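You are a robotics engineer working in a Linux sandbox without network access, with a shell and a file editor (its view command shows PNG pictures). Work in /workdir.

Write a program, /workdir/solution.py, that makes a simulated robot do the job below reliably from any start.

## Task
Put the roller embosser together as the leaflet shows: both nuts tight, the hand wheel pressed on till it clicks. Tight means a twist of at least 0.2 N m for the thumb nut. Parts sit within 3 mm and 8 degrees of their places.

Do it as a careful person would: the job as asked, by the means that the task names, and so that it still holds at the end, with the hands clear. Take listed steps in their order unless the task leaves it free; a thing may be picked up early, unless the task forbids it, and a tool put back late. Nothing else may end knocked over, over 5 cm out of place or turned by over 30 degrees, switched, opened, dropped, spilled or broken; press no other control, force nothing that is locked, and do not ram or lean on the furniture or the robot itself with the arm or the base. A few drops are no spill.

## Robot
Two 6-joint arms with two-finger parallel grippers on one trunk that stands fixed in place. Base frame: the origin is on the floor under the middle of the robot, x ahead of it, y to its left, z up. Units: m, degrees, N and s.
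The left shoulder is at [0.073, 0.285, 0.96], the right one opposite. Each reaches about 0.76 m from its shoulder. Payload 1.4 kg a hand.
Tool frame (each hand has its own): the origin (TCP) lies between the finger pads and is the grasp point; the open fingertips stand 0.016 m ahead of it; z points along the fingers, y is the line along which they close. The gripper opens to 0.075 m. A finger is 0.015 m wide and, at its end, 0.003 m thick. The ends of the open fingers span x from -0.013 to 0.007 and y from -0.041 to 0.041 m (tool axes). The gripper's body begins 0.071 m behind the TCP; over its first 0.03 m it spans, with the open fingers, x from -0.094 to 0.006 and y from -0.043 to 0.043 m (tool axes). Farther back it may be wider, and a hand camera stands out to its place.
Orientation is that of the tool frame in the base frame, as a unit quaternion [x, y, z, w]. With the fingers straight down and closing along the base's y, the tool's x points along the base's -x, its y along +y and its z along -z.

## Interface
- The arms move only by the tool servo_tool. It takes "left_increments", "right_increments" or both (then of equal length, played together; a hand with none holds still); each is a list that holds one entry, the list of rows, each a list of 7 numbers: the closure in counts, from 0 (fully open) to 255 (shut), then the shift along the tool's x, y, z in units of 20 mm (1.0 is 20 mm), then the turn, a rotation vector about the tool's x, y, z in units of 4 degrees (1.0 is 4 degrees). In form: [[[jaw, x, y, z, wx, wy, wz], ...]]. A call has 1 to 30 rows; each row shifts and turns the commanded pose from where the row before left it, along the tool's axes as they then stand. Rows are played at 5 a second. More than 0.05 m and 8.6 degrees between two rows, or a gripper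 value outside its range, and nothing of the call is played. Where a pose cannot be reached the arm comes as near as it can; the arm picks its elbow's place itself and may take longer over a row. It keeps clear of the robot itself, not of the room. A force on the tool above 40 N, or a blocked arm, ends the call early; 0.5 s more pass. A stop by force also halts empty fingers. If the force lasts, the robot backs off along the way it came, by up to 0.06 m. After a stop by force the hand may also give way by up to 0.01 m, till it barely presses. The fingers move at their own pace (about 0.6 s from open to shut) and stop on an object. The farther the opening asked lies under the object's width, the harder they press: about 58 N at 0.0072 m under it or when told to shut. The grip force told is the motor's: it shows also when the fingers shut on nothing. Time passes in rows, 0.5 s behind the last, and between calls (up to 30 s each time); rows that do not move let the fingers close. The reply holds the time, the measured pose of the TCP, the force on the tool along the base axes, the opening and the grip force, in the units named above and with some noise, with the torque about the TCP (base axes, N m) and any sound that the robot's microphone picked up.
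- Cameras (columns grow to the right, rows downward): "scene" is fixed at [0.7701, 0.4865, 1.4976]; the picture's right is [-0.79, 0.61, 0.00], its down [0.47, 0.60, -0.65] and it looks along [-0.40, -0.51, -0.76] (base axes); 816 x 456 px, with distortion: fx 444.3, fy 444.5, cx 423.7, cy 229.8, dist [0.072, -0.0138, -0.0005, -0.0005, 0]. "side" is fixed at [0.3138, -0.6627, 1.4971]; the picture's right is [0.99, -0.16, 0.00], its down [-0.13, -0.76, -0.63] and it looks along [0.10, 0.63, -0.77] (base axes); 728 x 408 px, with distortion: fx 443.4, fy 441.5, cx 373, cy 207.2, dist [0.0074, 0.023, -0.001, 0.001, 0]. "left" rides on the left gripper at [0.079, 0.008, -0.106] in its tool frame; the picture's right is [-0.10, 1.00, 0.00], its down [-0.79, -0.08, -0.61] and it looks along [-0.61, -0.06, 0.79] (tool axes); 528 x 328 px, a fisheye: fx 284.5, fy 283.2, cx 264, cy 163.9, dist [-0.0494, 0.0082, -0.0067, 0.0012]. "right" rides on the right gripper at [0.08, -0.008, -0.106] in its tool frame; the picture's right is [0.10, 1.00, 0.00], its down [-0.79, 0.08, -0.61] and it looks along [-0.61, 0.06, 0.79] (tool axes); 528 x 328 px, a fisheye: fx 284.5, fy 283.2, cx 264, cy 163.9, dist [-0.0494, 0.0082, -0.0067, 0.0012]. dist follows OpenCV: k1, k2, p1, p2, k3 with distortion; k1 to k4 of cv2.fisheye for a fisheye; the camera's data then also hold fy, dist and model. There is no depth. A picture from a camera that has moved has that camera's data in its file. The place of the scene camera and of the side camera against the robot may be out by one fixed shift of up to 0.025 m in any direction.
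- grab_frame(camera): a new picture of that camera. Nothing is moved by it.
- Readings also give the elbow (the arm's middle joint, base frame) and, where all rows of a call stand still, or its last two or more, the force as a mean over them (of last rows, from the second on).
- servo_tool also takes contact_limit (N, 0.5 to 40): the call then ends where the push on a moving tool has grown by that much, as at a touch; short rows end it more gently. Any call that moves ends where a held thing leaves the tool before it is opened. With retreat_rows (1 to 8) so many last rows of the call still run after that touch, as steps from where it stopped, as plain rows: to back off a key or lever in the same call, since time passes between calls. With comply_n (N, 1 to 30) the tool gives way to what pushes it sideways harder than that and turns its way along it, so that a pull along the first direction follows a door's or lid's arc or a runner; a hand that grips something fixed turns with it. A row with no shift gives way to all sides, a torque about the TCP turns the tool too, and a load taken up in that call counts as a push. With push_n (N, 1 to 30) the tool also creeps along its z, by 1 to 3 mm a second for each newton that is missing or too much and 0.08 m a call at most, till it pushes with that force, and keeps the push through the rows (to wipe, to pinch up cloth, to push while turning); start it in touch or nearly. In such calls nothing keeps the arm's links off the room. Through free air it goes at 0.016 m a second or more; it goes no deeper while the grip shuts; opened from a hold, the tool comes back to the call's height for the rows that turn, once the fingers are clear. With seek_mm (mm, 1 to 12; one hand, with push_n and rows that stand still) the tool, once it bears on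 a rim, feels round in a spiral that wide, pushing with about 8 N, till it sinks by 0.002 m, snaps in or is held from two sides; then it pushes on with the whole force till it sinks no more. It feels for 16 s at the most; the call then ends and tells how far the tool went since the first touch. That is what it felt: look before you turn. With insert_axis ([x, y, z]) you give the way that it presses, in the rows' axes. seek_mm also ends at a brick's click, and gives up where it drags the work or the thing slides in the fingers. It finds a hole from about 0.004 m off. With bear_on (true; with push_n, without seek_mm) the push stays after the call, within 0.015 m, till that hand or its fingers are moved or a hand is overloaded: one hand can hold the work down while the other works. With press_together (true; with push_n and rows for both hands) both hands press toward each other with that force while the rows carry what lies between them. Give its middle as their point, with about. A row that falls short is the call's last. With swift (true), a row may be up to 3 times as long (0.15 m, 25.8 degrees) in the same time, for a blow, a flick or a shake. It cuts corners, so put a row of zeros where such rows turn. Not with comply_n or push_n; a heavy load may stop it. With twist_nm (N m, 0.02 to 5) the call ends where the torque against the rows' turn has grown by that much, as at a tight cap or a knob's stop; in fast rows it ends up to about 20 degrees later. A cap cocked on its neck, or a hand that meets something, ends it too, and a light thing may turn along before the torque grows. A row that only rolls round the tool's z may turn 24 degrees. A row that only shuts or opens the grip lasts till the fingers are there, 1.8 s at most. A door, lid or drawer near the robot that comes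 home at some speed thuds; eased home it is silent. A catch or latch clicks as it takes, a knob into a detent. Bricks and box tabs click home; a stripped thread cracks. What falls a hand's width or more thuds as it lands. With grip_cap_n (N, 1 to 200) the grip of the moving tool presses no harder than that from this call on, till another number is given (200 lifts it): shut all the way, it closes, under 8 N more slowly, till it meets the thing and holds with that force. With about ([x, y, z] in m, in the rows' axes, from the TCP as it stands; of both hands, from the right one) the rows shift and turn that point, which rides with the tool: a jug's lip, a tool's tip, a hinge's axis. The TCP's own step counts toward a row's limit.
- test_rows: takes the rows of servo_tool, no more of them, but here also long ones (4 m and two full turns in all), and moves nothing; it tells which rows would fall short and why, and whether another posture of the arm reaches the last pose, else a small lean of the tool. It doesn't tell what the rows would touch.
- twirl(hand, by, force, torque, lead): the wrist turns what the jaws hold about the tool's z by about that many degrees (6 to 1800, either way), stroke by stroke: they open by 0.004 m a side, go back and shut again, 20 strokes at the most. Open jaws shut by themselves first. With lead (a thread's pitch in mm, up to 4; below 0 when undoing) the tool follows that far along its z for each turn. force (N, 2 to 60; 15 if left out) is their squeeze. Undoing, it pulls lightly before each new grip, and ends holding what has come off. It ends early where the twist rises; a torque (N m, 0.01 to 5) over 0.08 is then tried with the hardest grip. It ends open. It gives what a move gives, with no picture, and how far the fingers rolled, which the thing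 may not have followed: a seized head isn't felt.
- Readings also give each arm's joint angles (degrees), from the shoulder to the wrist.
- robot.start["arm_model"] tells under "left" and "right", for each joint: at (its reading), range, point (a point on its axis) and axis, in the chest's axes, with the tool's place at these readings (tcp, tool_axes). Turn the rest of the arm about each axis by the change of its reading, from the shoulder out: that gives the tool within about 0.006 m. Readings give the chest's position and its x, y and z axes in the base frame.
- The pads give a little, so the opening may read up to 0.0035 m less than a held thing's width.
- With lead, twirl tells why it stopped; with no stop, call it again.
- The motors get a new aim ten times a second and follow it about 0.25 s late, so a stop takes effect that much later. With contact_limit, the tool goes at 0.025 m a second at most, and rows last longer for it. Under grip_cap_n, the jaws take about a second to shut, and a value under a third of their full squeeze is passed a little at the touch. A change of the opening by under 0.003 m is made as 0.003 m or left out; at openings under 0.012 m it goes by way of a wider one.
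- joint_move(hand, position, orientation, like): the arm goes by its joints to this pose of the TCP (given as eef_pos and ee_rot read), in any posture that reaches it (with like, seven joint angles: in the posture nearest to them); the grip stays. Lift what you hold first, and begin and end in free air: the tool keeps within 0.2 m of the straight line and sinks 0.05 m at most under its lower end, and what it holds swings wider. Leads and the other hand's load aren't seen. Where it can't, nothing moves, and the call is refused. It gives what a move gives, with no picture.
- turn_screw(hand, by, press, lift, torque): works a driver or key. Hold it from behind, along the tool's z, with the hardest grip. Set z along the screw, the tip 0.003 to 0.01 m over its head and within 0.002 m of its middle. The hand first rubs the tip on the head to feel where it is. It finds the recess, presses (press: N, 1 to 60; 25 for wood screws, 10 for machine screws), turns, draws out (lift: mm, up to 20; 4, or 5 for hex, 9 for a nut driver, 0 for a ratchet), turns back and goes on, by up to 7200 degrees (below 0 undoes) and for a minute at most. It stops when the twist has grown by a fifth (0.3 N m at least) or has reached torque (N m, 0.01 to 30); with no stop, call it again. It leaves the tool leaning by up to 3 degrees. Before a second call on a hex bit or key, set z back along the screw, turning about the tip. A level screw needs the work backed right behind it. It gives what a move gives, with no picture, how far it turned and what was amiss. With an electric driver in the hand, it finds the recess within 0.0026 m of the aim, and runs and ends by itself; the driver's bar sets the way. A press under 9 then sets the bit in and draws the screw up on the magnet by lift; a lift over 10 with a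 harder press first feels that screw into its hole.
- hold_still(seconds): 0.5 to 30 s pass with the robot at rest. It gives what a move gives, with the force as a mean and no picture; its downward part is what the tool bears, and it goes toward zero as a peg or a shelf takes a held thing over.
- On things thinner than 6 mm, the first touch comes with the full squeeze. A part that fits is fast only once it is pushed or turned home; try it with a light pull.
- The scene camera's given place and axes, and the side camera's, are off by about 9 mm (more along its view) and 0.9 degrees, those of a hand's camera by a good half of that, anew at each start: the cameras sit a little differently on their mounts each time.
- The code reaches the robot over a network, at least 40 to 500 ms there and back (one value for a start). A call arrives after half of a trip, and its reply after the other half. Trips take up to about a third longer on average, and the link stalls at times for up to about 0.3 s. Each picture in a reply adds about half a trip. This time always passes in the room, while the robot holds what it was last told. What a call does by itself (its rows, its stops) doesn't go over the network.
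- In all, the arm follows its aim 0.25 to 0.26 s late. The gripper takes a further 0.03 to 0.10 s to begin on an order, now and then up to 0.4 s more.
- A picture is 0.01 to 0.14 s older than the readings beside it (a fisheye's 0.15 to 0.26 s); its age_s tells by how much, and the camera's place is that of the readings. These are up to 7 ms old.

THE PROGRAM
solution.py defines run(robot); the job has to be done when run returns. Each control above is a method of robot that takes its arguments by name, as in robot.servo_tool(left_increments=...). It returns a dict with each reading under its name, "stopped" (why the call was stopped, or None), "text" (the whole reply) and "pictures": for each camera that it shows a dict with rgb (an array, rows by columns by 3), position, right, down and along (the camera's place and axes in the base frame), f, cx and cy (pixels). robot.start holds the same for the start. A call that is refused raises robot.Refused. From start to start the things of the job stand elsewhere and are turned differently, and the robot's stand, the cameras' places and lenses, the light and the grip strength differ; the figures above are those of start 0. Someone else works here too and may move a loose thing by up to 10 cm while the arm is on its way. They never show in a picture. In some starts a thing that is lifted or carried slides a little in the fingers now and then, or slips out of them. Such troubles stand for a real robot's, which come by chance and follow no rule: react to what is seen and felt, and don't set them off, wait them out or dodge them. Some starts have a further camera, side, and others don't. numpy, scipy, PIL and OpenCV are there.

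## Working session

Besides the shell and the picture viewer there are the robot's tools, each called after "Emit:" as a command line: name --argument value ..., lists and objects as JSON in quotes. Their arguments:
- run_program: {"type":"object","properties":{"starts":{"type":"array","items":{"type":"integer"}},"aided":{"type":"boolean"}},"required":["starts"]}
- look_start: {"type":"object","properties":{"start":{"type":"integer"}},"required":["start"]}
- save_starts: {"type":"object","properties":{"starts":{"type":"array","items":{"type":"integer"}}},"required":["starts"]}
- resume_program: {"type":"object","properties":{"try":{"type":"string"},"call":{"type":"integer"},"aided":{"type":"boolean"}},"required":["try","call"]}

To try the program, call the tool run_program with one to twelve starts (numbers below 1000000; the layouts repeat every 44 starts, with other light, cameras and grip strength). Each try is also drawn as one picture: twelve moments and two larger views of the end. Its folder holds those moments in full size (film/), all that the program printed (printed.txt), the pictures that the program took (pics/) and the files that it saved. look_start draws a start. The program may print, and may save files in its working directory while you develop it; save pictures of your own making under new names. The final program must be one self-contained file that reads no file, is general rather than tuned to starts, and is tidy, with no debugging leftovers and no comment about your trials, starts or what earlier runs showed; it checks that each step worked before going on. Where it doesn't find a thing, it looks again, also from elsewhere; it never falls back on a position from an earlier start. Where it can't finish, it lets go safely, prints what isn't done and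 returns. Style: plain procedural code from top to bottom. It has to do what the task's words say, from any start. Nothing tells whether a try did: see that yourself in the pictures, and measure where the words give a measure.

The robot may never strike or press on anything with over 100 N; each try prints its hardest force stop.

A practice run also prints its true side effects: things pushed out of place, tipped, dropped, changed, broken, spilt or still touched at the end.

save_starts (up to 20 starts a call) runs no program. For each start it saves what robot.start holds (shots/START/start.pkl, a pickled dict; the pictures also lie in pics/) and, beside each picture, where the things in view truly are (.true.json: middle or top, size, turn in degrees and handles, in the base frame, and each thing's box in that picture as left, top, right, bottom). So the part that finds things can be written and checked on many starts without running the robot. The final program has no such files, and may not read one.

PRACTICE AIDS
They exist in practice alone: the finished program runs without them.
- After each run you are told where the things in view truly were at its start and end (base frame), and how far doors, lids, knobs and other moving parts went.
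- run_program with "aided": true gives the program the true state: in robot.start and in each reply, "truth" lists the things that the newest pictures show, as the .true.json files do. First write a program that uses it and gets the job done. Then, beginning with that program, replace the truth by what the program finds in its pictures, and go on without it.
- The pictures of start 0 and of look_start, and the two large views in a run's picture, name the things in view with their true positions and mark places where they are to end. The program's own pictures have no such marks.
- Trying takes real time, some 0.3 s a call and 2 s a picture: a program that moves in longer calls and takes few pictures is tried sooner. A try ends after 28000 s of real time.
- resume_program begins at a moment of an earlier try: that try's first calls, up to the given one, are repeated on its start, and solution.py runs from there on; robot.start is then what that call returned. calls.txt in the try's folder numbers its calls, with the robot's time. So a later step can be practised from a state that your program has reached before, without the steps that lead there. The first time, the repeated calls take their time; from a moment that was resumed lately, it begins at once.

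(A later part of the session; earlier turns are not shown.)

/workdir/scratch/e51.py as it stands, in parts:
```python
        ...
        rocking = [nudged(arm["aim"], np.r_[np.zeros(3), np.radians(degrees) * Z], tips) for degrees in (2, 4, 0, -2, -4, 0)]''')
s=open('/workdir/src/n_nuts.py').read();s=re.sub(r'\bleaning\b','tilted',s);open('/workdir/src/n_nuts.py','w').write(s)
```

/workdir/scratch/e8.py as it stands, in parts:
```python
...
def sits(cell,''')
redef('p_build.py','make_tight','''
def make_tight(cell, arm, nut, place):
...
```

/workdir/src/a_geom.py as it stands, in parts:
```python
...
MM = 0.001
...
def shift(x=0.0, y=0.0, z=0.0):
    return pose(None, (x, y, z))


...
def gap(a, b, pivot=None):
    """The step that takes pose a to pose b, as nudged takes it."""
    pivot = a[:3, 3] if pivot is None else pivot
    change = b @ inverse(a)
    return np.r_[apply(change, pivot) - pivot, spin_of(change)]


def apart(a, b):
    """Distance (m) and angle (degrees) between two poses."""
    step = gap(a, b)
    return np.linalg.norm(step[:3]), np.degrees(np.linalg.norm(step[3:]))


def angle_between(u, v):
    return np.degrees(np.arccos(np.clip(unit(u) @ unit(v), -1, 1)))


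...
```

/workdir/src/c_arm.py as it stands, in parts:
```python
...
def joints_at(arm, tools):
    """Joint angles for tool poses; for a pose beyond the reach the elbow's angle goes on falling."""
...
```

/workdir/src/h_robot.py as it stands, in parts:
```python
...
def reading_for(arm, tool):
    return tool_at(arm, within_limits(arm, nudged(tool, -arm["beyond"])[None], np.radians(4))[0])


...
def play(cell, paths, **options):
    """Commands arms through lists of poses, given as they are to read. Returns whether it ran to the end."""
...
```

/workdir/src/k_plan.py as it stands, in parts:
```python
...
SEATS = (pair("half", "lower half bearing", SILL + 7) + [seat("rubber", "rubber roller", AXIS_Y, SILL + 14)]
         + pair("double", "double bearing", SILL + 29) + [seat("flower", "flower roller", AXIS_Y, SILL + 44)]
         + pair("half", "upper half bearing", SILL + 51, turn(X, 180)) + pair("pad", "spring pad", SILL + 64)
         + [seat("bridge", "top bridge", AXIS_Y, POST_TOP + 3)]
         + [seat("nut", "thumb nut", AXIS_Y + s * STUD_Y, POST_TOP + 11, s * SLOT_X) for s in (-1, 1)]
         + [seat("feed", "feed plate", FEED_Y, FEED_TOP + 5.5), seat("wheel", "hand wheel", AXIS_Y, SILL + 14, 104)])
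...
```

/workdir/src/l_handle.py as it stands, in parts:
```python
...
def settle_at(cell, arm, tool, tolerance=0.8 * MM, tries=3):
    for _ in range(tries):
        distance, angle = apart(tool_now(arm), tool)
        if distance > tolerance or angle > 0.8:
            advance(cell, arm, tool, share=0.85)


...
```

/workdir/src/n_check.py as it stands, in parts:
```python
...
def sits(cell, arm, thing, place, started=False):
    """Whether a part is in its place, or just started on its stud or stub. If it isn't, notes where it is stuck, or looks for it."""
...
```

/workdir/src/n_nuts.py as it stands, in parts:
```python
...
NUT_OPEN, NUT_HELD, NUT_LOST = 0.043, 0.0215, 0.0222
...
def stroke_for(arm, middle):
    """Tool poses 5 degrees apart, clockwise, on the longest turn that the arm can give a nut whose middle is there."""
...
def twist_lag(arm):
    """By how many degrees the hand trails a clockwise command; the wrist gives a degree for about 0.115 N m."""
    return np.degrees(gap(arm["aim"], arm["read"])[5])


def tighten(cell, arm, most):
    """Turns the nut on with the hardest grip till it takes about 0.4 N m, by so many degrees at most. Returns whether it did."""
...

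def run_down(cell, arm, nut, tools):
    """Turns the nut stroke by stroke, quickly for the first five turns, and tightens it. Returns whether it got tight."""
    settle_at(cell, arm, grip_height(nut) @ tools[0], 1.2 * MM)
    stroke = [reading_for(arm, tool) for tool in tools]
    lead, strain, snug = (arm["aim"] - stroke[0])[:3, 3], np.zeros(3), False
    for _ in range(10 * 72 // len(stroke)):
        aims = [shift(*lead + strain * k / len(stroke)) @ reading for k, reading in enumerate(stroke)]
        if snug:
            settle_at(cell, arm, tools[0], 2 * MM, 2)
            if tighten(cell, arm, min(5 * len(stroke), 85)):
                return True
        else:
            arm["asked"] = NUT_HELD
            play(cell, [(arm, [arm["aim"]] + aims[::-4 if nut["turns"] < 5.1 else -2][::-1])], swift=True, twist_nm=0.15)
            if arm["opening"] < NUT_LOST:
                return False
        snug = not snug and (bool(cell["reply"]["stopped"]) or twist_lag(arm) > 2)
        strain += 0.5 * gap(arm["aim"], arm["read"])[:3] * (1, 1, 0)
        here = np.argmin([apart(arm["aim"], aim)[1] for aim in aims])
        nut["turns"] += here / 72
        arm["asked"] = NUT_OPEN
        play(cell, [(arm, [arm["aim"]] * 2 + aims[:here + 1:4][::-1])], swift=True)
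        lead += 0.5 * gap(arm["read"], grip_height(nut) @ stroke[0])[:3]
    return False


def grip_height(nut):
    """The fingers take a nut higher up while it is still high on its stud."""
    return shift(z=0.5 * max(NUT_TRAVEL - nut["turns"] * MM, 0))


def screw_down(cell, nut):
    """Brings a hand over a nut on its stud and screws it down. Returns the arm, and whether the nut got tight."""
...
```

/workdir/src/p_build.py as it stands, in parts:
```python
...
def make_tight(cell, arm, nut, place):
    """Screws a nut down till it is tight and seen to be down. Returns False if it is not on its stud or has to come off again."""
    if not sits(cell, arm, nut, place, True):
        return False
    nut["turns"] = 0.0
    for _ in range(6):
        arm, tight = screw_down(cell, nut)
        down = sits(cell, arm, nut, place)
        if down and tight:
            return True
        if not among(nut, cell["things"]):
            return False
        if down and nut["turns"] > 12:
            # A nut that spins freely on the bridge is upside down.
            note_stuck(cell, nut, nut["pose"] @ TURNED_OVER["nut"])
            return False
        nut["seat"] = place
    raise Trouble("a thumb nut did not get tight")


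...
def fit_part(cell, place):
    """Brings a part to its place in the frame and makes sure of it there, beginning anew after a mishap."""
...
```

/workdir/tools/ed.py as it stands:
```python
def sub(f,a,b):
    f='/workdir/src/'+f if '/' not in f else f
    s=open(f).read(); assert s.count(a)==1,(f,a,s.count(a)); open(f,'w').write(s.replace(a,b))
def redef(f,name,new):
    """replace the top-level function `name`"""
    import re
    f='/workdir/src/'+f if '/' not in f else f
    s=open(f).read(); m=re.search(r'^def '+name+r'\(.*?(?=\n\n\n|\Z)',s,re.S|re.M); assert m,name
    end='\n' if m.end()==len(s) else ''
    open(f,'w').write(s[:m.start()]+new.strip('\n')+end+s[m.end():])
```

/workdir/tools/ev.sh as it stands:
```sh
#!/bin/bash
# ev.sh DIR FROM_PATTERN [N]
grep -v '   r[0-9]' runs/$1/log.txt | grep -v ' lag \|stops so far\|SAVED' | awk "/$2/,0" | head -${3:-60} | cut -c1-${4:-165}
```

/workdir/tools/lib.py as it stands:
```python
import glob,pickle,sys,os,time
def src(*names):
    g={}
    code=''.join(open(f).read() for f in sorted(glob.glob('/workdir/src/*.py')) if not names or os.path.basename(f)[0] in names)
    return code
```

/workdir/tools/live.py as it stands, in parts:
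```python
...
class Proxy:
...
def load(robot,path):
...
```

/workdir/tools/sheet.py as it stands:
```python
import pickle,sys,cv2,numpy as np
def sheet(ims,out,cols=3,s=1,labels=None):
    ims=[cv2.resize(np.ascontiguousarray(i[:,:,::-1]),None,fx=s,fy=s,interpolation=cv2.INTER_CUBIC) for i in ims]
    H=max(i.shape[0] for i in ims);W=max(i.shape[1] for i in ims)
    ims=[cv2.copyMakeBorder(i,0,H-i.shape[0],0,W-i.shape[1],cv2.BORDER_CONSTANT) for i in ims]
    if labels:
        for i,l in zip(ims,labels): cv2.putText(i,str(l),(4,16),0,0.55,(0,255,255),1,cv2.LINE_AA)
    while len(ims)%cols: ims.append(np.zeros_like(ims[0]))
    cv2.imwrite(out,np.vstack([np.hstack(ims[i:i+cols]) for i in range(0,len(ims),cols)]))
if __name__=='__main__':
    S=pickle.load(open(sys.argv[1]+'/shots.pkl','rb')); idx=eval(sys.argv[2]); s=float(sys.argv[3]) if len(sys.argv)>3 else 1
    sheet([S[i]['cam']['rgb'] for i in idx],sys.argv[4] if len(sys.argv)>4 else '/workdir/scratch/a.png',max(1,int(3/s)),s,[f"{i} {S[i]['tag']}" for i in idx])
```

```bash
cd /workdir && tools/ev.sh 045_start934 'SEAT 11' 120 170; sed -n 80,200p tools/hooks.py; cat scratch/sol_stub.py
```

```text
[334] ==== SEAT 11 thumb nut t=526
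[334] PLAN nut t=526 cpu 0.3 right cost 26 moves 1 rise 0.0 open 40 w 26 skew 0
[337] hover True 0.84 [-1.3   0.3   0.6  -0.    0.   -0.42] match 0.77 beyond [ 0.67  0.43  0.81  0.08 -0.43 -0.13]
[344] take True w 24.7 [-0.56  0.   -1.52  0.   -0.14  0.  ]
[346] look F0.65 [0.8  1.06 0.18] P0.82,0.82/226 slip [-0.27 -0.    0.07 -0.04 -0.15 -0.01] at [-0.83  3.14 21.55  0.68 -0.27 -0.4 ] true [(array([-1. ,  3.6, 20. ]), 0)]
[352]   enter 10.4 -> 7.8
[352]   slide_down 6.4 -> 7.8
[352]   home True [ 0.28 -0.15  7.79]
[354] put_in True
[356] look F0.56 [ 0.22  0.35 -0.03]
[356] CHECK true [(array([0.4, 0.3, 6. ]), 0)]
[356]   fit True 0.50 c0.47 [-0.37 -0.03  7.17 -0.11 -0.13 -0.  ]
[356]   fit False 0.11 c0.40 [ 0.09 -0.03 10.56  0.05  0.01  0.  ]
[358] look F0.58 [-0.05  1.74  0.2 ]
[370] SCREWED False 1.1 t=591
[372] look F0.65 [-0.12 -0.57 -0.27]
[372] CHECK true [(array([0.4, 0.3, 5. ]), 0)]
[372]   fit False 0.21 c0.36 [-0.08  0.03  1.38  0.04  0.02  0.  ]
[372]   fit True 0.68 c0.47 [-0.26 -0.2   5.07 -0.04 -0.27 -0.  ]
[374] look F0.46 [ 0.67 -1.52  1.  ]
[374] CHECK true [(array([0.4, 0.3, 5. ]), 0)]
[374]   fit False 0.22 c0.29 [0.23 0.1  0.07 0.11 0.01 0.  ]
[374]   fit True 0.40 c0.53 [-0.19  0.14  6.58 -0.24 -0.21 -0.  ]
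[376] look F0.47 [-0.15  0.01 -0.92]
[376] CHECK true [(array([0.4, 0.3, 5. ]), 0)]
[376]   fit False 0.16 c0.25 [ 0.32 -0.12  0.01 -0.03  0.05  0.  ]
[376]   fit True 0.37 c0.41 [ 0.34 -0.54  4.8   0.15  0.29  0.  ]
[376] DOES NOT SIT
[378] look F0.61 [-1.27 -0.26 -0.13]
[392] SCREWED False 2.6 t=638
[394] look F0.69 [0.8  0.93 0.09]
[394] CHECK true [(array([0.4, 0.3, 3. ]), 0)]
[394]   fit False 0.17 c0.34 [ 0.09 -0.18 -0.01  0.03 -0.02  0.  ]
[394]   fit True 0.76 c0.46 [ 0.44  0.15  4.45 -0.39  0.32  0.  ]
[396] look F0.47 [ 1.79 -0.66 -0.33]
[396] CHECK true [(array([0.4, 0.3, 3. ]), 0)]
[396]   fit True 0.32 c0.43 [-0.37 -0.36  1.59  0.26 -0.12  0.  ]
[396]   fit True 0.46 c0.52 [ 0.18  0.05  4.59 -0.33  0.4   0.  ]
[398] look F0.45 [-0.61 -0.04  0.19]
[398] CHECK true [(array([0.4, 0.3, 3. ]), 0)]
[398]   fit False 0.19 c0.39 [-0.27 -0.13  1.68  0.15 -0.2  -0.  ]
[398]   fit True 0.47 c0.49 [ 0.05  0.05  4.57 -0.21  0.12  0.  ]
[398] DOES NOT SIT
[400] look F0.61 [-1.09  0.65  0.07]
[410] SCREWED False 3.4 t=672
[412] look F0.73 [0.16 0.41 0.04]
[412] CHECK true [(array([0.4, 0.3, 3. ]), 0)]
[412]   fit True 0.48 c0.45 [-0.55 -0.44  2.03  0.06 -0.27 -0.  ]
[412]   fit True 0.74 c0.46 [ 0.71  0.42  3.93 -0.25  0.15  0.  ]
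[414] look F0.49 [ 0.39 -1.19 -0.03]
[414] CHECK true [(array([0.4, 0.3, 3. ]), 0)]
[414]   fit True 0.39 c0.45 [-0.2  -0.82  1.75  0.26  0.17  0.  ]
[414]   fit True 0.47 c0.48 [ 0.26  0.38  3.97 -0.32  0.19  0.  ]
[416] look F0.48 [0.25 0.18 0.04]
[416] CHECK true [(array([0.4, 0.3, 3. ]), 0)]
[416]   fit True 0.38 c0.41 [-0.14 -0.59  1.83  0.24  0.12  0.  ]
[416]   fit True 0.45 c0.44 [ 0.07  0.29  3.67 -0.3   0.2   0.  ]
[416] DOES NOT SIT
[418] look F0.61 [0.32 0.81 0.03]
[428] SCREWED False 4.1 t=706
[430] look F0.69 [-0.72 -0.03 -0.09]
[430] CHECK true [(array([0.4, 0.3, 2. ]), 0)]
[430]   fit True 0.62 c0.45 [-0.29 -0.13  1.85  0.15 -0.02  0.  ]
[430]   fit True 0.46 c0.86 [ 0.14 -0.01 12.05 -0.12  0.12 -0.  ]
[432] look F0.59 [1.08 0.78 0.13]
[442] SCREWED False 4.9 t=737
[444] look F0.72 [-0.82 -0.36 -0.08]
[444] CHECK true [(array([0.4, 0.3, 1. ]), 0)]
[444]   fit True 0.70 c0.47 [ 0.13 -0.01  1.64 -0.1   0.24  0.  ]
[444]   fit True 0.38 c0.88 [ 0.38  0.11 11.87 -0.2   0.12  0.  ]
[446] look F0.56 [0.95 0.41 0.07]
[454] SCREWED False 5.2 t=763
[456] look F0.74 [0.02 0.37 0.21]
[456] CHECK true [(array([-0.1, -0.5,  1. ]), 0)]
[456]   fit True 0.63 c0.44 [ 0.23  0.1   1.34 -0.06  0.13  0.  ]
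[456]   fit True 0.25 c0.92 [-0.23 -0.2   9.79 -0.08  0.04  0.  ]
[457] END t=769 cpu 62
def _(f,cell,*a): log('SET DOWN');f(cell,*a)
@wrap('travel')
def _(f,cell,arm,tool,rest=1):
    r=f(cell,arm,tool,rest);G['drop_in']=None
    if not r: log('TRAVEL FAILED',arm['hand'],gap(tool_now(arm),tool)*U)
    return r
@wrap('look_at_frame')
def _(f,cell,arm,*a):
    b=cell['frame']['pose'];v=f(cell,arm,*a);t=arm['held'];s='look F%.2f'%v['match'];name=G.get('tag') or (t['kind'] if t else 'look')
    shot(cell,v,name);keep(cell,v,name);d=gap(b,cell['frame']['pose'])*U
    if t and G.get('place') is not None:
        place=G['place'];log(s,d[[0,1,5]],'P%.2f,%.2f/%.0f'%(G['adj'][0][0]['support'],G['adj'][1][0]['support'],G['adj'][0][0]['seen']),'slip',gap(arm['as taken'],arm['in hand'])*U,'at',gap(place,inverse(cell['frame']['pose'])@t['pose'])*U,'true',(true_near(t['kind'],place) or [])[-1:])
    else: log(s,d[[0,1,5]])
    return v
@wrap('put_in')
def _(f,cell,plan,seat_pose,*a):
    G['place']=seat_pose@plan['release']['symmetry'];r=f(cell,plan,seat_pose,*a);G['place']=None;log('put_in',r);return r
@wrap('steer')
def _(f,cell,arm,place,shifts,*a):
    r=f(cell,arm,place,shifts,*a);log('   r%d %5.1f'%(len(shifts),shifts[-1][2]*1000),gap(place,inverse(cell['frame']['pose'])@arm['held']['pose'])*U,cell['reply'][arm['hand']+'_wrist_force']);return r
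for _n in ('enter','slide_down','slip_past_collar'):
    def _w(f,*a,_n=_n):
        r=f(*a);log(' ',_n,'%.1f -> %.1f'%(a[3]*1000,r*1000));return r
    wrap(_n)(_w)
@wrap('side_view')
def _(f,cell,arm,thing,*a):
    G['tag']='check_'+thing['kind'];v=f(cell,arm,thing,*a);G['tag']=None;log('CHECK true',true_near(thing['kind'],thing['seat']['pose']));return v
@wrap('fit_in_frame')
def _(f,cell,views,thing,poses):
    g=f(cell,views,thing,poses);log('  fit',g['there'],'%.2f c%.2f'%(g['support'],colour_share(views,g,[o for o in cell['things'] if o is not thing])),gap(thing['seat']['pose'],inverse(cell['frame']['pose'])@g['pose'])*U);return g
@wrap('sits')
def _(f,*a):
    r=f(*a)
    if not r: log('DOES NOT SIT')
    return r
@wrap('bring_home')
def _(f,cell,arm,place,*a):
    r=f(cell,arm,place,*a);log('  home',r,offset_now(cell,arm,place)*1000);return r
@wrap('swing_onto_pin')
def _(f,cell,arm,place):
    f(cell,arm,place);log('  swung',gap(place,inverse(cell['frame']['pose'])@arm['held']['pose'])*U)
@wrap('tighten')
def _(f,*a):
    r=f(*a);log('  tighten',r);return r
@wrap('screw_down')
def _(f,cell,nut,*a):
    save(cell,'nut%d'%G['calls']);G['loud']=1;r=f(cell,nut,*a);G['loud']=0;log('SCREWED',r[1],'%.1f'%nut['turns'],now(cell));return r
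@wrap('press_wheel')
def _(f,cell,n):
    save(cell,'wheel%d'%G['calls']);G['loud']=1;r=f(cell,n);G['loud']=0;log('PRESSED',r,now(cell));return r
@wrap('fit_part')
def _(f,cell,place):
    k=[i for i,s in enumerate(SEATS) if s is place or s['name']==place['name'] and np.allclose(s['pose'],place['pose'])][0]
    G['may_drop']=1;log('==== SEAT',k,place['name'],now(cell));f(cell,place);save(cell,'s%d'%k)
@wrap('run')
def _(f,robot):
    try: f(Proxy(robot))
    except Exception: t=[l for l in _tb.format_exc().split('\n') if 'SRC' in l or l[:1]!=' '];log('\n'.join(t));print('\n'.join(t[-4:]))
    log('END t=%.0f cpu %.0f'%(G['last']['time_s'] if 'time_s' in G['last'] else -1,_t.process_time()))
@wrap('take_in')
def _(f,cell,reply):
    r=f(cell,reply)
    if G.get('moves') is None: G['moves']=open('moves.txt','w')
    for a in cell['arms']:
        if 'aim' in a and (apart(a['read'],a.get('_last',np.eye(4)))[0]>.0005 or abs(a['opening']-a.get('_w',0))>.001):
            print(f"[{G['calls']}]",a['hand'][0],(a['read'][:3,3]*1000).round(1),'tilt %.0f'%angle_between(a['read'][:3,2],-Z),'F',reply[a['hand']+'_wrist_force'],'w %.1f'%(1000*a['opening']),file=G['moves'],flush=True)
        a['_last'],a['_w']=a['read'],a['opening']
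    return r
@wrap('forget')
def _(f,cell,thing): log('FORGET',thing['kind'],thing['pose'][:3,3]*1000);f(cell,thing)
@wrap('make_room')
def _(f,cell,thing): log('MAKE ROOM');save(cell,'room%d'%G['calls']);f(cell,thing)
import sys; sys.path.insert(0,'/workdir/tools')
from live import *
```

```bash
cd /workdir && sed -n '/^\[358\] look/,/^\[410\] SCREWED/p' runs/045_start934/log.txt | grep -v "fit\|CHECK" | cut -c1-170; grep -h "SCREWED" runs/04[45]*/log.txt | awk '{print $3}' | sort | uniq -c; grep "SCREWED False" runs/0[34]*/log.txt | cut -c1-100
```

```text
[358] look F0.58 [-0.05  1.74  0.2 ]
[359]        lag [ 0.05 -1.93  1.66 -0.32 -0.28 -0.21] F [0.9, 0.3, 0.4] T [-0.02, 0.05, 0.01] w 0.0428 
[360]        lag [ 2.51 -0.76  3.91 -0.15 -0.54  0.04] F [2.6, 0.8, 0.8] T [-0.01, -0.02, -0.02] w 0.0428 
[361]        lag [ 0.59 -1.68 -2.1  -0.46 -0.04  0.19] F [0.0, 0.3, 0.2] T [-0.03, 0.01, 0.01] w 0.0428 
[362]        lag [ 0.35 -2.98 -1.77 -0.29  0.52  0.05] F [8.8, 6.2, 0.3] T [-0.13, 0.19, 0.01] w 0.0249 
[363]        lag [-1.51 -0.78 -0.5  -0.78  0.46  0.13] F [-8.6, -2.4, 0.2] T [-0.05, -0.06, -0.08] w 0.0428 
[364]        lag [ 1.42 -7.6   0.89 -1.15  0.04 -0.11] F [-2.2, -3.9, 0.6] T [0.02, 0.03, 0.05] w 0.0234 
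[365]        lag [-2.87 -1.13 -2.24 -0.62  0.76  0.29] F [-8.0, -2.9, -1.3] T [-0.03, -0.05, -0.06] w 0.0431 
[366]        lag [ 0.92 -1.69  0.54 -0.18  0.13  0.13] F [-5.3, -6.6, 0.2] T [-0.05, 0.08, 0.05] w 0.0236 
[367]        lag [-3.19  0.71 -0.99 -0.77  0.53  0.48] F [7.7, 3.7, -0.3] T [-0.08, 0.01, -0.01] w 0.0435 
[368]        lag [-0.69  0.87  8.29  0.22 -0.35  0.39] F [7.3, 6.1, 2.8] T [0.02, 0.13, 0.0] w 0.0215 
[369]        lag [ 1.71  1.77  7.69  0.65 -0.79  0.02] F [2.05, 1.72, 2.68] T [-0.04, 0.06, 0.02] w 0.0426 
[370]        lag [ 0.69  0.33  1.61 -0.06  0.1   0.05] F [3.3, 3.8, 0.2] T [-0.02, 0.03, 0.01] w 0.0426 
[370] SCREWED False 1.1 t=591
[372] look F0.65 [-0.12 -0.57 -0.27]
[374] look F0.46 [ 0.67 -1.52  1.  ]
[376] look F0.47 [-0.15  0.01 -0.92]
[376] DOES NOT SIT
[376] SAVED nut376
[377]        lag [ 2.77  2.12  5.33 -0.16 -0.67 -0.03] F [4.5, 1.8, 2.3] T [-0.04, 0.03, -0.04] w 0.0426 
[378] look F0.61 [-1.27 -0.26 -0.13]
[379]        lag [-0.12  0.    0.27 -0.46  0.12 -0.08] F [-7.5, -3.2, -1.4] T [-0.06, -0.01, -0.04] w 0.0426 
[380]        lag [ 1.65  0.69  1.19 -0.19 -0.32 -0.01] F [-2.0, -0.6, 0.0] T [-0.01, 0.0, 0.0] w 0.0426 
[381]        lag [ 2.36  1.03  2.04 -0.04 -0.1   0.01] F [5.6, 2.6, 1.1] T [-0.05, 0.03, -0.01] w 0.0426 
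[382]        lag [-0.3   0.83 -1.47  0.14  0.63  0.27] F [-3.7, -4.6, -0.3] T [0.06, 0.14, 0.05] w 0.0238 
[383]        lag [-1.24 -0.67 -3.96 -0.61  1.01  0.14] F [2.0, 0.6, 0.5] T [-0.1, 0.02, -0.02] w 0.0428 
[384]        lag [-2.09 -1.63 -6.89 -0.23  1.37  0.23] F [-8.0, -8.1, -0.7] T [0.05, 0.14, 0.09] w 0.0238 
[385]        lag [-2.47 -0.82 -1.38 -0.78  0.71 -0.02] F [7.7, 4.4, 2.3] T [-0.07, 0.02, -0.03] w 0.0428 
[386]        lag [-0.47 -3.25  2.98 -0.58  0.34  0.23] F [-4.4, -6.2, 0.1] T [0.01, 0.03, 0.05] w 0.0234 
[387]        lag [-1.96 -1.73 -4.91 -0.96  1.05 -0.08] F [9.0, 4.9, -0.1] T [-0.06, 0.02, -0.07] w 0.0433 
[388]        lag [ 1.97 -0.14  5.59  0.68 -0.2  -0.01] F [6.0, 4.9, 2.8] T [-0.04, 0.11, -0.02] w 0.0234 
[389]        lag [-1.34 -0.99  0.   -0.68  0.93  0.12] F [-4.0, -1.7, 0.3] T [-0.05, -0.01, -0.08] w 0.0431 
[390]        lag [-0.86 -0.83  6.55 -0.31 -0.1   0.13] F [2.0, 1.1, 3.8] T [-0.03, 0.11, 0.03] w 0.0213 
[391]        lag [ 2.34  0.67  7.05  0.15 -0.64  0.04] F [0.89, 0.77, 1.5] T [0.04, 0.03, -0.04] w 0.0433 
[392]        lag [ 0.52  0.14  2.58 -0.26 -0.22  0.16] F [1.3, 2.2, 1.1] T [-0.01, 0.02, 0.02] w 0.0433 
[392] SCREWED False 2.6 t=638
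[394] look F0.69 [0.8  0.93 0.09]
[396] look F0.47 [ 1.79 -0.66 -0.33]
[398] look F0.45 [-0.61 -0.04  0.19]
[398] DOES NOT SIT
[398] SAVED nut398
[399]        lag [ 2.79  1.21  5.7   0.21 -0.62  0.09] F [4.8, 2.4, 1.9] T [-0.06, 0.03, -0.01] w 0.0433 
[400] look F0.61 [-1.09  0.65  0.07]
[401]        lag [-1.18 -1.56 -1.08 -0.27  0.23 -0.02] F [-2.4, -0.8, -1.0] T [-0.01, -0.02, 0.0] w 0.0433 
[402]        lag [-0.02 -0.69  3.35 -0.07 -0.2   0.01] F [-3.1, -1.6, -0.3] T [-0.02, -0.01, -0.01] w 0.0433 
[403]        lag [ 1.12 -0.82  5.26 -0.03 -0.57  0.  ] F [-1.4, 0.4, -0.3] T [-0.06, -0.01, 0.0] w 0.0433 
[404]        lag [-2.93 -4.63  0.45 -0.5   1.31  0.06] F [-5.9, -5.0, 1.1] T [-0.07, -0.02, 0.11] w 0.0236 
[405]        lag [-3.08 -1.02  1.86 -0.56  0.59  0.22] F [-7.2, -2.0, -0.1] T [-0.05, -0.02, -0.05] w 0.0435 
[406]        lag [-2.   -2.53  2.3  -0.54  0.98  0.33] F [-3.2, -3.7, 0.2] T [-0.02, 0.1, 0.09] w 0.0236 
[407]        lag [-3.97 -1.46 -2.7  -0.7   1.21  0.05] F [-2.6, -0.8, -0.9] T [-0.07, 0.0, -0.07] w 0.0435 
[408]        lag [-0.02 -2.4   8.24  0.13  0.02  0.35] F [6.5, 5.4, 3.7] T [-0.04, 0.06, 0.04] w 0.0215 
[409]        lag [ 0.48 -0.6   7.04  0.2  -0.65  0.17] F [1.8, 1.64, 1.24] T [0.0, 0.01, 0.03] w 0.0426 
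[410]        lag [ 0.36 -1.13  1.98 -0.42  0.18  0.19] F [2.0, 1.1, 0.0] T [-0.02, 0.0, -0.03] w 0.0426 
[410] SCREWED False 3.4 t=672
      8 False
     41 True
runs/034_start13/log.txt:[380] SCREWED False 6.3 t=685
runs/034_start13/log.txt:[446] SCREWED False 7.1 t=801
runs/034_start13/log.txt:[455] SCREWED False 7.1 t=817
runs/034_start13/log.txt:[542] SCREWED False 6.2 t=1017
runs/034_start13/log.txt:[600] SCREWED False 6.8 t=1122
runs/040_start647/log.txt:[391] SCREWED False 6.1 t=629
runs/040_start647/log.txt:[401] SCREWED False 6.1 t=643
runs/041_start722/log.txt:[804] SCREWED False 9.5 t=1172
runs/041_start722/log.txt:[851] SCREWED False 19.0 t=1341
runs/041_start722/log.txt:[897] SCREWED False 28.5 t=1510
runs/041_start722/log.txt:[944] SCREWED False 38.0 t=1680
runs/041_start722/log.txt:[990] SCREWED False 47.5 t=1848
runs/041_start722/log.txt:[1036] SCREWED False 57.0 t=2021
runs/042_start708/log.txt:[327] SCREWED False 9.5 t=633
runs/042_start708/log.txt:[373] SCREWED False 19.0 t=806
runs/042_start722/log.txt:[313] SCREWED False 9.5 t=589
runs/042_start722/log.txt:[325] SCREWED False 10.0 t=610
runs/042_start722/log.txt:[371] SCREWED False 19.5 t=785
runs/044_start931/log.txt:[351] SCREWED False 1.4 t=503
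runs/044_start934/log.txt:[396] SCREWED False 3.0 t=632
runs/045_start934/log.txt:[370] SCREWED False 1.1 t=591
runs/045_start934/log.txt:[392] SCREWED False 2.6 t=638
runs/045_start934/log.txt:[410] SCREWED False 3.4 t=672
runs/045_start934/log.txt:[428] SCREWED False 4.1 t=706
runs/045_start934/log.txt:[442] SCREWED False 4.9 t=737
runs/045_start934/log.txt:[454] SCREWED False 5.2 t=763
```

```bash
cd /workdir && export OMP_NUM_THREADS=1 OPENBLAS_NUM_THREADS=1 && awk -F'[][]' '$2>=358 && $2<=455' runs/045_start934/moves.txt | cut -c1-110; cat > scratch/f4.py <<'E'
import sys,glob,os; sys.path[:0]=['/workdir/tools']
import live
from live import *
cell=load(None,'runs/045_start934/nut356.pkl')
nut=[t for t in cell['things'] if t['kind']=='nut' and t['seat']][0]
middle=(cell['frame']['pose']@nut['seat']['pose'])[:3,3];print(middle)
for arm in cell['arms']:
    tools=stroke_for(arm,middle);print(arm['hand'],len(tools))
    for t in tools[::4]: r=reading_for(arm,t);print(r[:3,3]*1000,angle_between(t[:3,2],-Z),np.degrees(joints_at(arm,r)).round())
E
python scratch/f4.py
```

```text
[359] r [487.9 -30.4 873.6] tilt 30 F [0.9, 0.3, 0.4] w 42.8
[360] r [493.1 -27.2 876. ] tilt 31 F [2.6, 0.8, 0.8] w 42.8
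[361] r [489.5 -28.8 868.1] tilt 30 F [0.0, 0.3, 0.2] w 42.8
[362] r [488.5 -23.  866.8] tilt 27 F [8.8, 6.2, 0.3] w 24.9
[363] r [487.4 -27.9 869.7] tilt 30 F [-8.6, -2.4, 0.2] w 42.8
[364] r [491.6 -29.1 871.4] tilt 28 F [-2.2, -3.9, 0.6] w 23.4
[365] r [487.9 -28.3 869.9] tilt 30 F [-8.0, -2.9, -1.3] w 43.1
[366] r [493.4 -26.7 872.8] tilt 28 F [-5.3, -6.6, 0.2] w 23.6
[367] r [489.2 -26.3 872.9] tilt 30 F [7.7, 3.7, -0.3] w 43.5
[368] r [493.2 -25.8 880.7] tilt 28 F [7.3, 6.1, 2.8] w 21.5
[369] r [495.6 -24.9 880.1] tilt 28 F [0.7, 0.6, 1.2] w 42.6
[370] r [494.6 -26.5 894.1] tilt 28 F [3.3, 3.8, 0.2] w 42.6
[371] r [484.2 -16.7 903.2] tilt 27 F [0.5, -0.3, -1.1] w 42.6
[373] r [477.7 -21.1 902.5] tilt 26 F [2.4, 1.9, 0.4] w 42.6
[375] r [478.1 -27.9 901.5] tilt 25 F [1.9, 1.3, 0.2] w 42.6
[377] r [492.9 -29.8 896.3] tilt 30 F [4.5, 1.8, 2.3] w 42.6
[379] r [486.5 -33.2 868.4] tilt 30 F [-7.5, -3.2, -1.4] w 42.6
[380] r [490.2 -30.9 870.2] tilt 30 F [-2.0, -0.6, 0.0] w 42.6
[381] r [489.7 -30.9 870.4] tilt 30 F [5.6, 2.6, 1.1] w 42.6
[382] r [486.3 -24.  865.2] tilt 27 F [-3.7, -4.6, -0.3] w 23.8
[383] r [486.1 -32.6 864.4] tilt 30 F [2.0, 0.6, 0.5] w 42.8
[384] r [485.7 -25.4 862.2] tilt 27 F [-8.0, -8.1, -0.7] w 23.8
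[385] r [486.2 -32.1 869.4] tilt 30 F [7.7, 4.4, 2.3] w 42.8
[386] r [487.6 -27.4 871.9] tilt 28 F [-4.4, -6.2, 0.1] w 23.4
[387] r [488.  -32.6 865.7] tilt 30 F [9.0, 4.9, -0.1] w 43.3
[388] r [490.2 -25.2 876.1] tilt 27 F [6.0, 4.9, 2.8] w 23.4
[389] r [489.  -31.2 872.2] tilt 30 F [-4.0, -1.7, 0.3] w 43.1
[390] r [488.2 -26.  875.3] tilt 28 F [2.0, 1.1, 3.8] w 21.3
[391] r [491.4 -24.5 875.8] tilt 28 F [0.4, 0.1, 1.5] w 43.3
[392] r [489.6 -25.2 891.4] tilt 28 F [1.3, 2.2, 1.1] w 43.3
[393] r [483.3 -19.  907.7] tilt 27 F [-7.9, -6.9, -3.7] w 43.3
[395] r [477.7 -20.5 902.5] tilt 26 F [2.7, 1.5, -0.4] w 43.3
[397] r [477.2 -29.6 902.1] tilt 25 F [4.2, 2.3, 0.4] w 43.3
[399] r [493.4 -30.9 896.6] tilt 30 F [4.8, 2.4, 1.9] w 43.3
[401] r [487.1 -33.1 867.8] tilt 30 F [-2.4, -0.8, -1.0] w 43.3
[402] r [491.3 -29.8 874.7] tilt 30 F [-3.1, -1.6, -0.3] w 43.3
[403] r [491.9 -30.3 873.2] tilt 30 F [-1.4, 0.4, -0.3] w 43.3
[404] r [487.1 -27.  866.7] tilt 27 F [-5.9, -5.0, 1.1] w 23.6
[405] r [487.7 -30.5 869.8] tilt 30 F [-7.2, -2.0, -0.1] w 43.5
[406] r [488.1 -27.  868.9] tilt 27 F [-3.2, -3.7, 0.2] w 23.6
[407] r [488.3 -30.8 865.6] tilt 30 F [-2.6, -0.8, -0.9] w 43.5
[408] r [490.3 -27.8 877.2] tilt 27 F [6.5, 5.4, 3.7] w 21.5
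[409] r [490.8 -26.  876. ] tilt 28 F [-0.7, -0.2, 0.4] w 42.6
[410] r [490.7 -26.7 891. ] tilt 28 F [2.0, 1.1, 0.0] w 42.6
[411] r [483.7 -18.  902.8] tilt 27 F [-1.2, -1.0, -1.1] w 42.6
[413] r [478.2 -20.2 902.2] tilt 26 F [2.2, 1.8, 0.8] w 42.6
[415] r [477.2 -29.2 901.2] tilt 25 F [0.9, 1.3, -0.6] w 42.6
[417] r [492.1 -31.1 896.3] tilt 30 F [4.2, 1.4, 1.5] w 42.6
[419] r [489.7 -31.1 872.6] tilt 30 F [-0.3, -0.1, 0.7] w 42.6
[420] r [491.3 -30.  873.2] tilt 31 F [0.1, 0.4, 0.5] w 42.6
[421] r [492.1 -28.9 871.5] tilt 31 F [1.4, 0.8, 0.1] w 42.6
[422] r [488.6 -23.  869.9] tilt 27 F [8.8, 6.3, 2.3] w 23.6
[423] r [487.6 -29.3 866.5] tilt 30 F [0.1, 0.3, 0.1] w 42.6
[424] r [487.8 -25.4 868.5] tilt 27 F [-5.6, -4.7, 0.3] w 23.6
[425] r [490.7 -30.1 867.3] tilt 30 F [8.6, 2.9, 0.4] w 43.5
[426] r [491.4 -23.9 876.9] tilt 28 F [-8.0, -6.7, -1.2] w 21.5
[427] r [492.5 -23.8 875.7] tilt 28 F [0.6, 0.3, -0.1] w 43.5
[428] r [490.8 -25.4 893.4] tilt 28 F [1.7, 0.2, 0.1] w 43.5
[429] r [485.  -17.6 904.7] tilt 27 F [3.2, 2.4, 1.3] w 43.5
[431] r [489.8 -31.6 893.7] tilt 30 F [-8.6, -3.2, -1.2] w 43.5
[433] r [490.9 -29.3 875.2] tilt 30 F [-9.2, -4.2, -0.8] w 43.5
[434] r [492.4 -30.  872.6] tilt 30 F [-3.5, -0.9, 0.2] w 43.5
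[435] r [490.7 -29.1 868.5] tilt 30 F [-9.1, -4.4, -1.3] w 43.5
[436] r [487.1 -24.7 864.1] tilt 27 F [-5.0, -4.2, -0.4] w 23.6
[437] r [488.5 -31.5 861.9] tilt 30 F [-3.9, -0.6, -0.1] w 42.6
[438] r [489.3 -23.6 866.9] tilt 27 F [10.0, 7.4, 0.6] w 23.6
[439] r [487.9 -30.9 861. ] tilt 30 F [-4.2, -0.9, -0.6] w 42.6
[440] r [493.8 -24.3 876.6] tilt 28 F [8.0, 6.5, 1.6] w 21.5
[441] r [493.5 -23.3 876.7] tilt 28 F [0.5, 0.5, -0.7] w 42.6
[442] r [492.3 -24.  895.3] tilt 28 F [2.5, 2.3, 2.3] w 42.6
[443] r [485.4 -16.4 904.6] tilt 27 F [-2.7, -3.4, -0.8] w 42.6
[445] r [489.7 -30.1 894.3] tilt 30 F [0.4, 0.9, 0.3] w 42.6
[447] r [492.1 -30.  877.5] tilt 30 F [3.0, 0.8, 1.2] w 42.6
[448] r [490.8 -28.  868.5] tilt 30 F [7.3, 1.8, 1.8] w 42.6
[449] r [491.6 -29.4 868.9] tilt 31 F [3.4, 0.8, 0.6] w 42.6
[450] r [486.  -25.3 861.9] tilt 27 F [-7.5, -5.8, -0.4] w 23.6
[451] r [489.2 -31.8 866.2] tilt 30 F [-5.8, -2.1, 0.3] w 42.6
[452] r [493.8 -26.5 875.4] tilt 28 F [-3.9, -3.7, 0.5] w 21.7
[453] r [492.8 -25.  873.2] tilt 29 F [-0.4, -1.5, 0.4] w 42.6
[454] r [491.2 -26.1 888. ] tilt 28 F [-0.8, -1.1, -1.2] w 42.6
[455] r [478.4 -16.  896.1] tilt 32 F [-1.8, -2.3, -1.9] w 42.6
[ 0.49 -0.02  0.85]
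left 26
[483.3  -22.96 873.1 ] 29.999999999999993 [-42.  56.  47.  63.  27. -62.]
[483.64 -21.2  873.53] 29.999999999999993 [-41.  48.  63.  46.  21. -40.]
[484.57 -19.4  873.82] 29.999999999999993 [-39.  44.  71.  36.  12. -19.]
[486.01 -17.83 873.85] 29.999999999999993 [-37.  42.  74.  32.   1.  -0.]
[487.78 -16.7  873.57] 29.999999999999993 [-35.  43.  72.  35. -10.  19.]
[489.61 -16.12 873.03] 29.999999999999993 [-33.  47.  65.  43. -19.  39.]
[491.2  -16.14 872.36] 29.999999999999993 [-32.  54.  51.  59. -26.  61.]
right 28
[489.85 -30.79 869.35] 29.999999999999993 [ 27.  59.  41.  74.  30. -68.]
[488.47 -30.23 866.64] 29.999999999999993 [ 28.  49.  60.  55.  25. -46.]
[487.46 -29.25 864.66] 29.999999999999993 [ 29.  44.  71.  43.  16. -25.]
[486.94 -27.98 863.54] 29.999999999999993 [31. 42. 75. 37.  6. -5.]
[486.93 -26.6  863.36] 29.999999999999993 [33. 42. 75. 38. -5. 14.]
[487.4  -25.3  864.12] 29.999999999999993 [ 35.  45.  69.  45. -15.  34.]
[488.27 -24.24 865.83] 29.999999999999993 [ 36.  51.  57.  58. -23.  55.]
```

```bash
cd /workdir && export OMP_NUM_THREADS=1 OPENBLAS_NUM_THREADS=1 && python - <<'E'
import sys; sys.path[:0]=['tools']
from ed import *
redef('n_nuts.py','run_down','''
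def run_down(cell, arm, nut, tools):
    """Turns the nut stroke by stroke, quickly for the first five turns, and tightens it. Returns whether it got tight."""
    settle_at(cell, arm, grip_height(nut) @ tools[0], 1.2 * MM)
    stroke = [reading_for(arm, tool) for tool in tools]
    lead, strain, snug, empty_strokes = (arm["aim"] - stroke[0])[:3, 3], np.zeros(3), False, 0
    for _ in range(10 * 72 // len(stroke)):
        aims = [shift(*lead + strain * k / len(stroke)) @ reading for k, reading in enumerate(stroke)]
        if snug:
            settle_at(cell, arm, tools[0], 2 * MM, 2)
            if tighten(cell, arm, min(5 * len(stroke), 85)):
                return True
        else:
            arm["asked"] = NUT_HELD
            play(cell, [(arm, [arm["aim"]] + aims[::-4 if nut["turns"] < 5.1 else -2][::-1])], swift=True, twist_nm=0.15)
            empty_strokes = empty_strokes + 1 if arm["opening"] < NUT_LOST else 0
            if empty_strokes == 3:
                return False
        snug = not snug and (bool(cell["reply"]["stopped"]) or twist_lag(arm) > 2)
        here = np.argmin([apart(arm["aim"], aim)[1] for aim in aims])
        nut["turns"] += here / 72 / (1 + empty_strokes)
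        # The next stroke gives way sideways where this one strained, and ends lower if the fingers rode up on the nut.
        ridden_up = (arm["read"] - grip_height(nut) @ stroke[here])[2, 3]
        strain[:2] += 0.5 * gap(arm["aim"], arm["read"])[:2]
        strain[2] = np.clip(strain[2] - 0.5 * (ridden_up - MM), -8 * MM, 0)
        arm["asked"] = NUT_OPEN
        play(cell, [(arm, [arm["aim"]] * 2 + aims[:here + 1:4][::-1])], swift=True)
        lead += 0.5 * gap(arm["read"], grip_height(nut) @ stroke[0])[:3]
    return False
''')
sub('p_build.py','''    nut["turns"] = 0.0
    for _ in range(6):''','''    nut["turns"] = 0.0
    for _ in range(10):''')
E
cat > solution.py <<'E'
import sys; sys.path.insert(0,'/workdir/tools')
from live import *
def run(robot):
    robot=Proxy(robot);cell=load(robot,'/workdir/runs/045_start934/nut356.pkl')
    nut=[t for t in cell['things'] if t['kind']=='nut' and t['seat']][0]
    arm,tight=screw_down(cell,nut);print(tight,nut['turns'])
    print(sits(cell,arm,nut,SEATS[11]))
    fit_part(cell,SEATS[12])
E
```

```text
(no output)
```

Emit:
resume_program --try "045_start934" --call 356 --aided true

```text
start 934: the program crashed; ended at 969 s after 220 calls; force stops 0; side effects: em frame on the floor; em foot0 on the floor; em pad0 on the floor; em foot1 on the floor; em lower on the floor; picture: runs/046_start934/film.png
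truly, at the start (base frame, m): embosser frame middle [0.474, 0.07, 0.805], turned -77.0 degrees; half bearing middle [0.527, -0.304, 0.747], turned 133.0 degrees; double bearing middle [0.399, 0.213, 0.764], turned 0.0 degrees; half bearing middle [0.432, -0.23, 0.756], turned -89.0 degrees; spring pad middle [0.413, -0.167, 0.755], turned 32.0 degrees; half bearing middle [0.566, -0.236, 0.756], turned -39.0 degrees; double bearing middle [0.642, -0.268, 0.76], turned -174.0 degrees; half bearing middle [0.496, -0.067, 0.756], turned -89.0 degrees; spring pad middle [0.497, -0.175, 0.755], turned -89.0 degrees; rubber roller middle [0.439, 0.353, 0.764], turned 1.0 degrees; flower roller middle [0.516, 0.363, 0.764], turned -179.0 degrees; top bridge middle [0.696, 0.396, 0.751], turned -178.0 degrees; feed plate middle [0.641, -0.156, 0.762], turned -89.0 degrees; thumb nut middle [0.586, -0.132, 0.754], turned -78.0 degrees; thumb nut middle [0.474, -0.308, 0.745], turned 119.0 degrees; hand wheel middle [0.566, -0.076, 0.773], turned -179.0 degrees
truly, at the end (base frame, m): embosser frame middle [0.431, 0.157, 0.056], turned 176.0 degrees; half bearing middle [0.35, 0.145, 0.031], turned 176.0 degrees; double bearing middle [0.51, 0.135, 0.053], turned 176.0 degrees; half bearing middle [0.35, 0.146, 0.075], turned -4.0 degrees; spring pad middle [0.243, 0.155, 0.006], turned 138.0 degrees; half bearing middle [0.51, 0.135, 0.031], turned -4.0 degrees; double bearing middle [0.35, 0.146, 0.053], turned -4.0 degrees; half bearing middle [0.51, 0.135, 0.075], turned -4.0 degrees; spring pad middle [0.51, 0.134, 0.088], turned -4.0 degrees; rubber roller middle [0.422, 0.141, 0.038], turned -94.0 degrees; flower roller middle [0.431, 0.14, 0.068], turned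 86.0 degrees; top bridge middle [0.43, 0.14, 0.098], turned 176.0 degrees; feed plate middle [0.641, -0.156, 0.762], turned -89.0 degrees; thumb nut middle [0.579, -0.135, 0.754], turned -73.0 degrees; thumb nut middle [0.511, 0.155, 0.111], turned 120.0 degrees; hand wheel middle [0.566, -0.076, 0.773], turned -179.0 degrees
False 1.0625
False
Traceback (most recent call last):
  File "solution.py", line 8, in run
    fit_part(cell,SEATS[12])
    ~~~~~~~~^^^^^^^^^^^^^^^^
  File "HOOKS", line 6, in <lambda>
    np.set_printoptions(suppress=True,precision=2,linewidth=200)
                                           ^^^^^^^^^^^^^^^
  File "HOOKS", line 133, in _
  File "SRC", line 2771, in fit_part
  File "SRC", line 2728, in make_move
  File "SRC", line 2257, in find_frame
  File "SRC", line 1477, in the_frame
live.Trouble: the frame was not found
```

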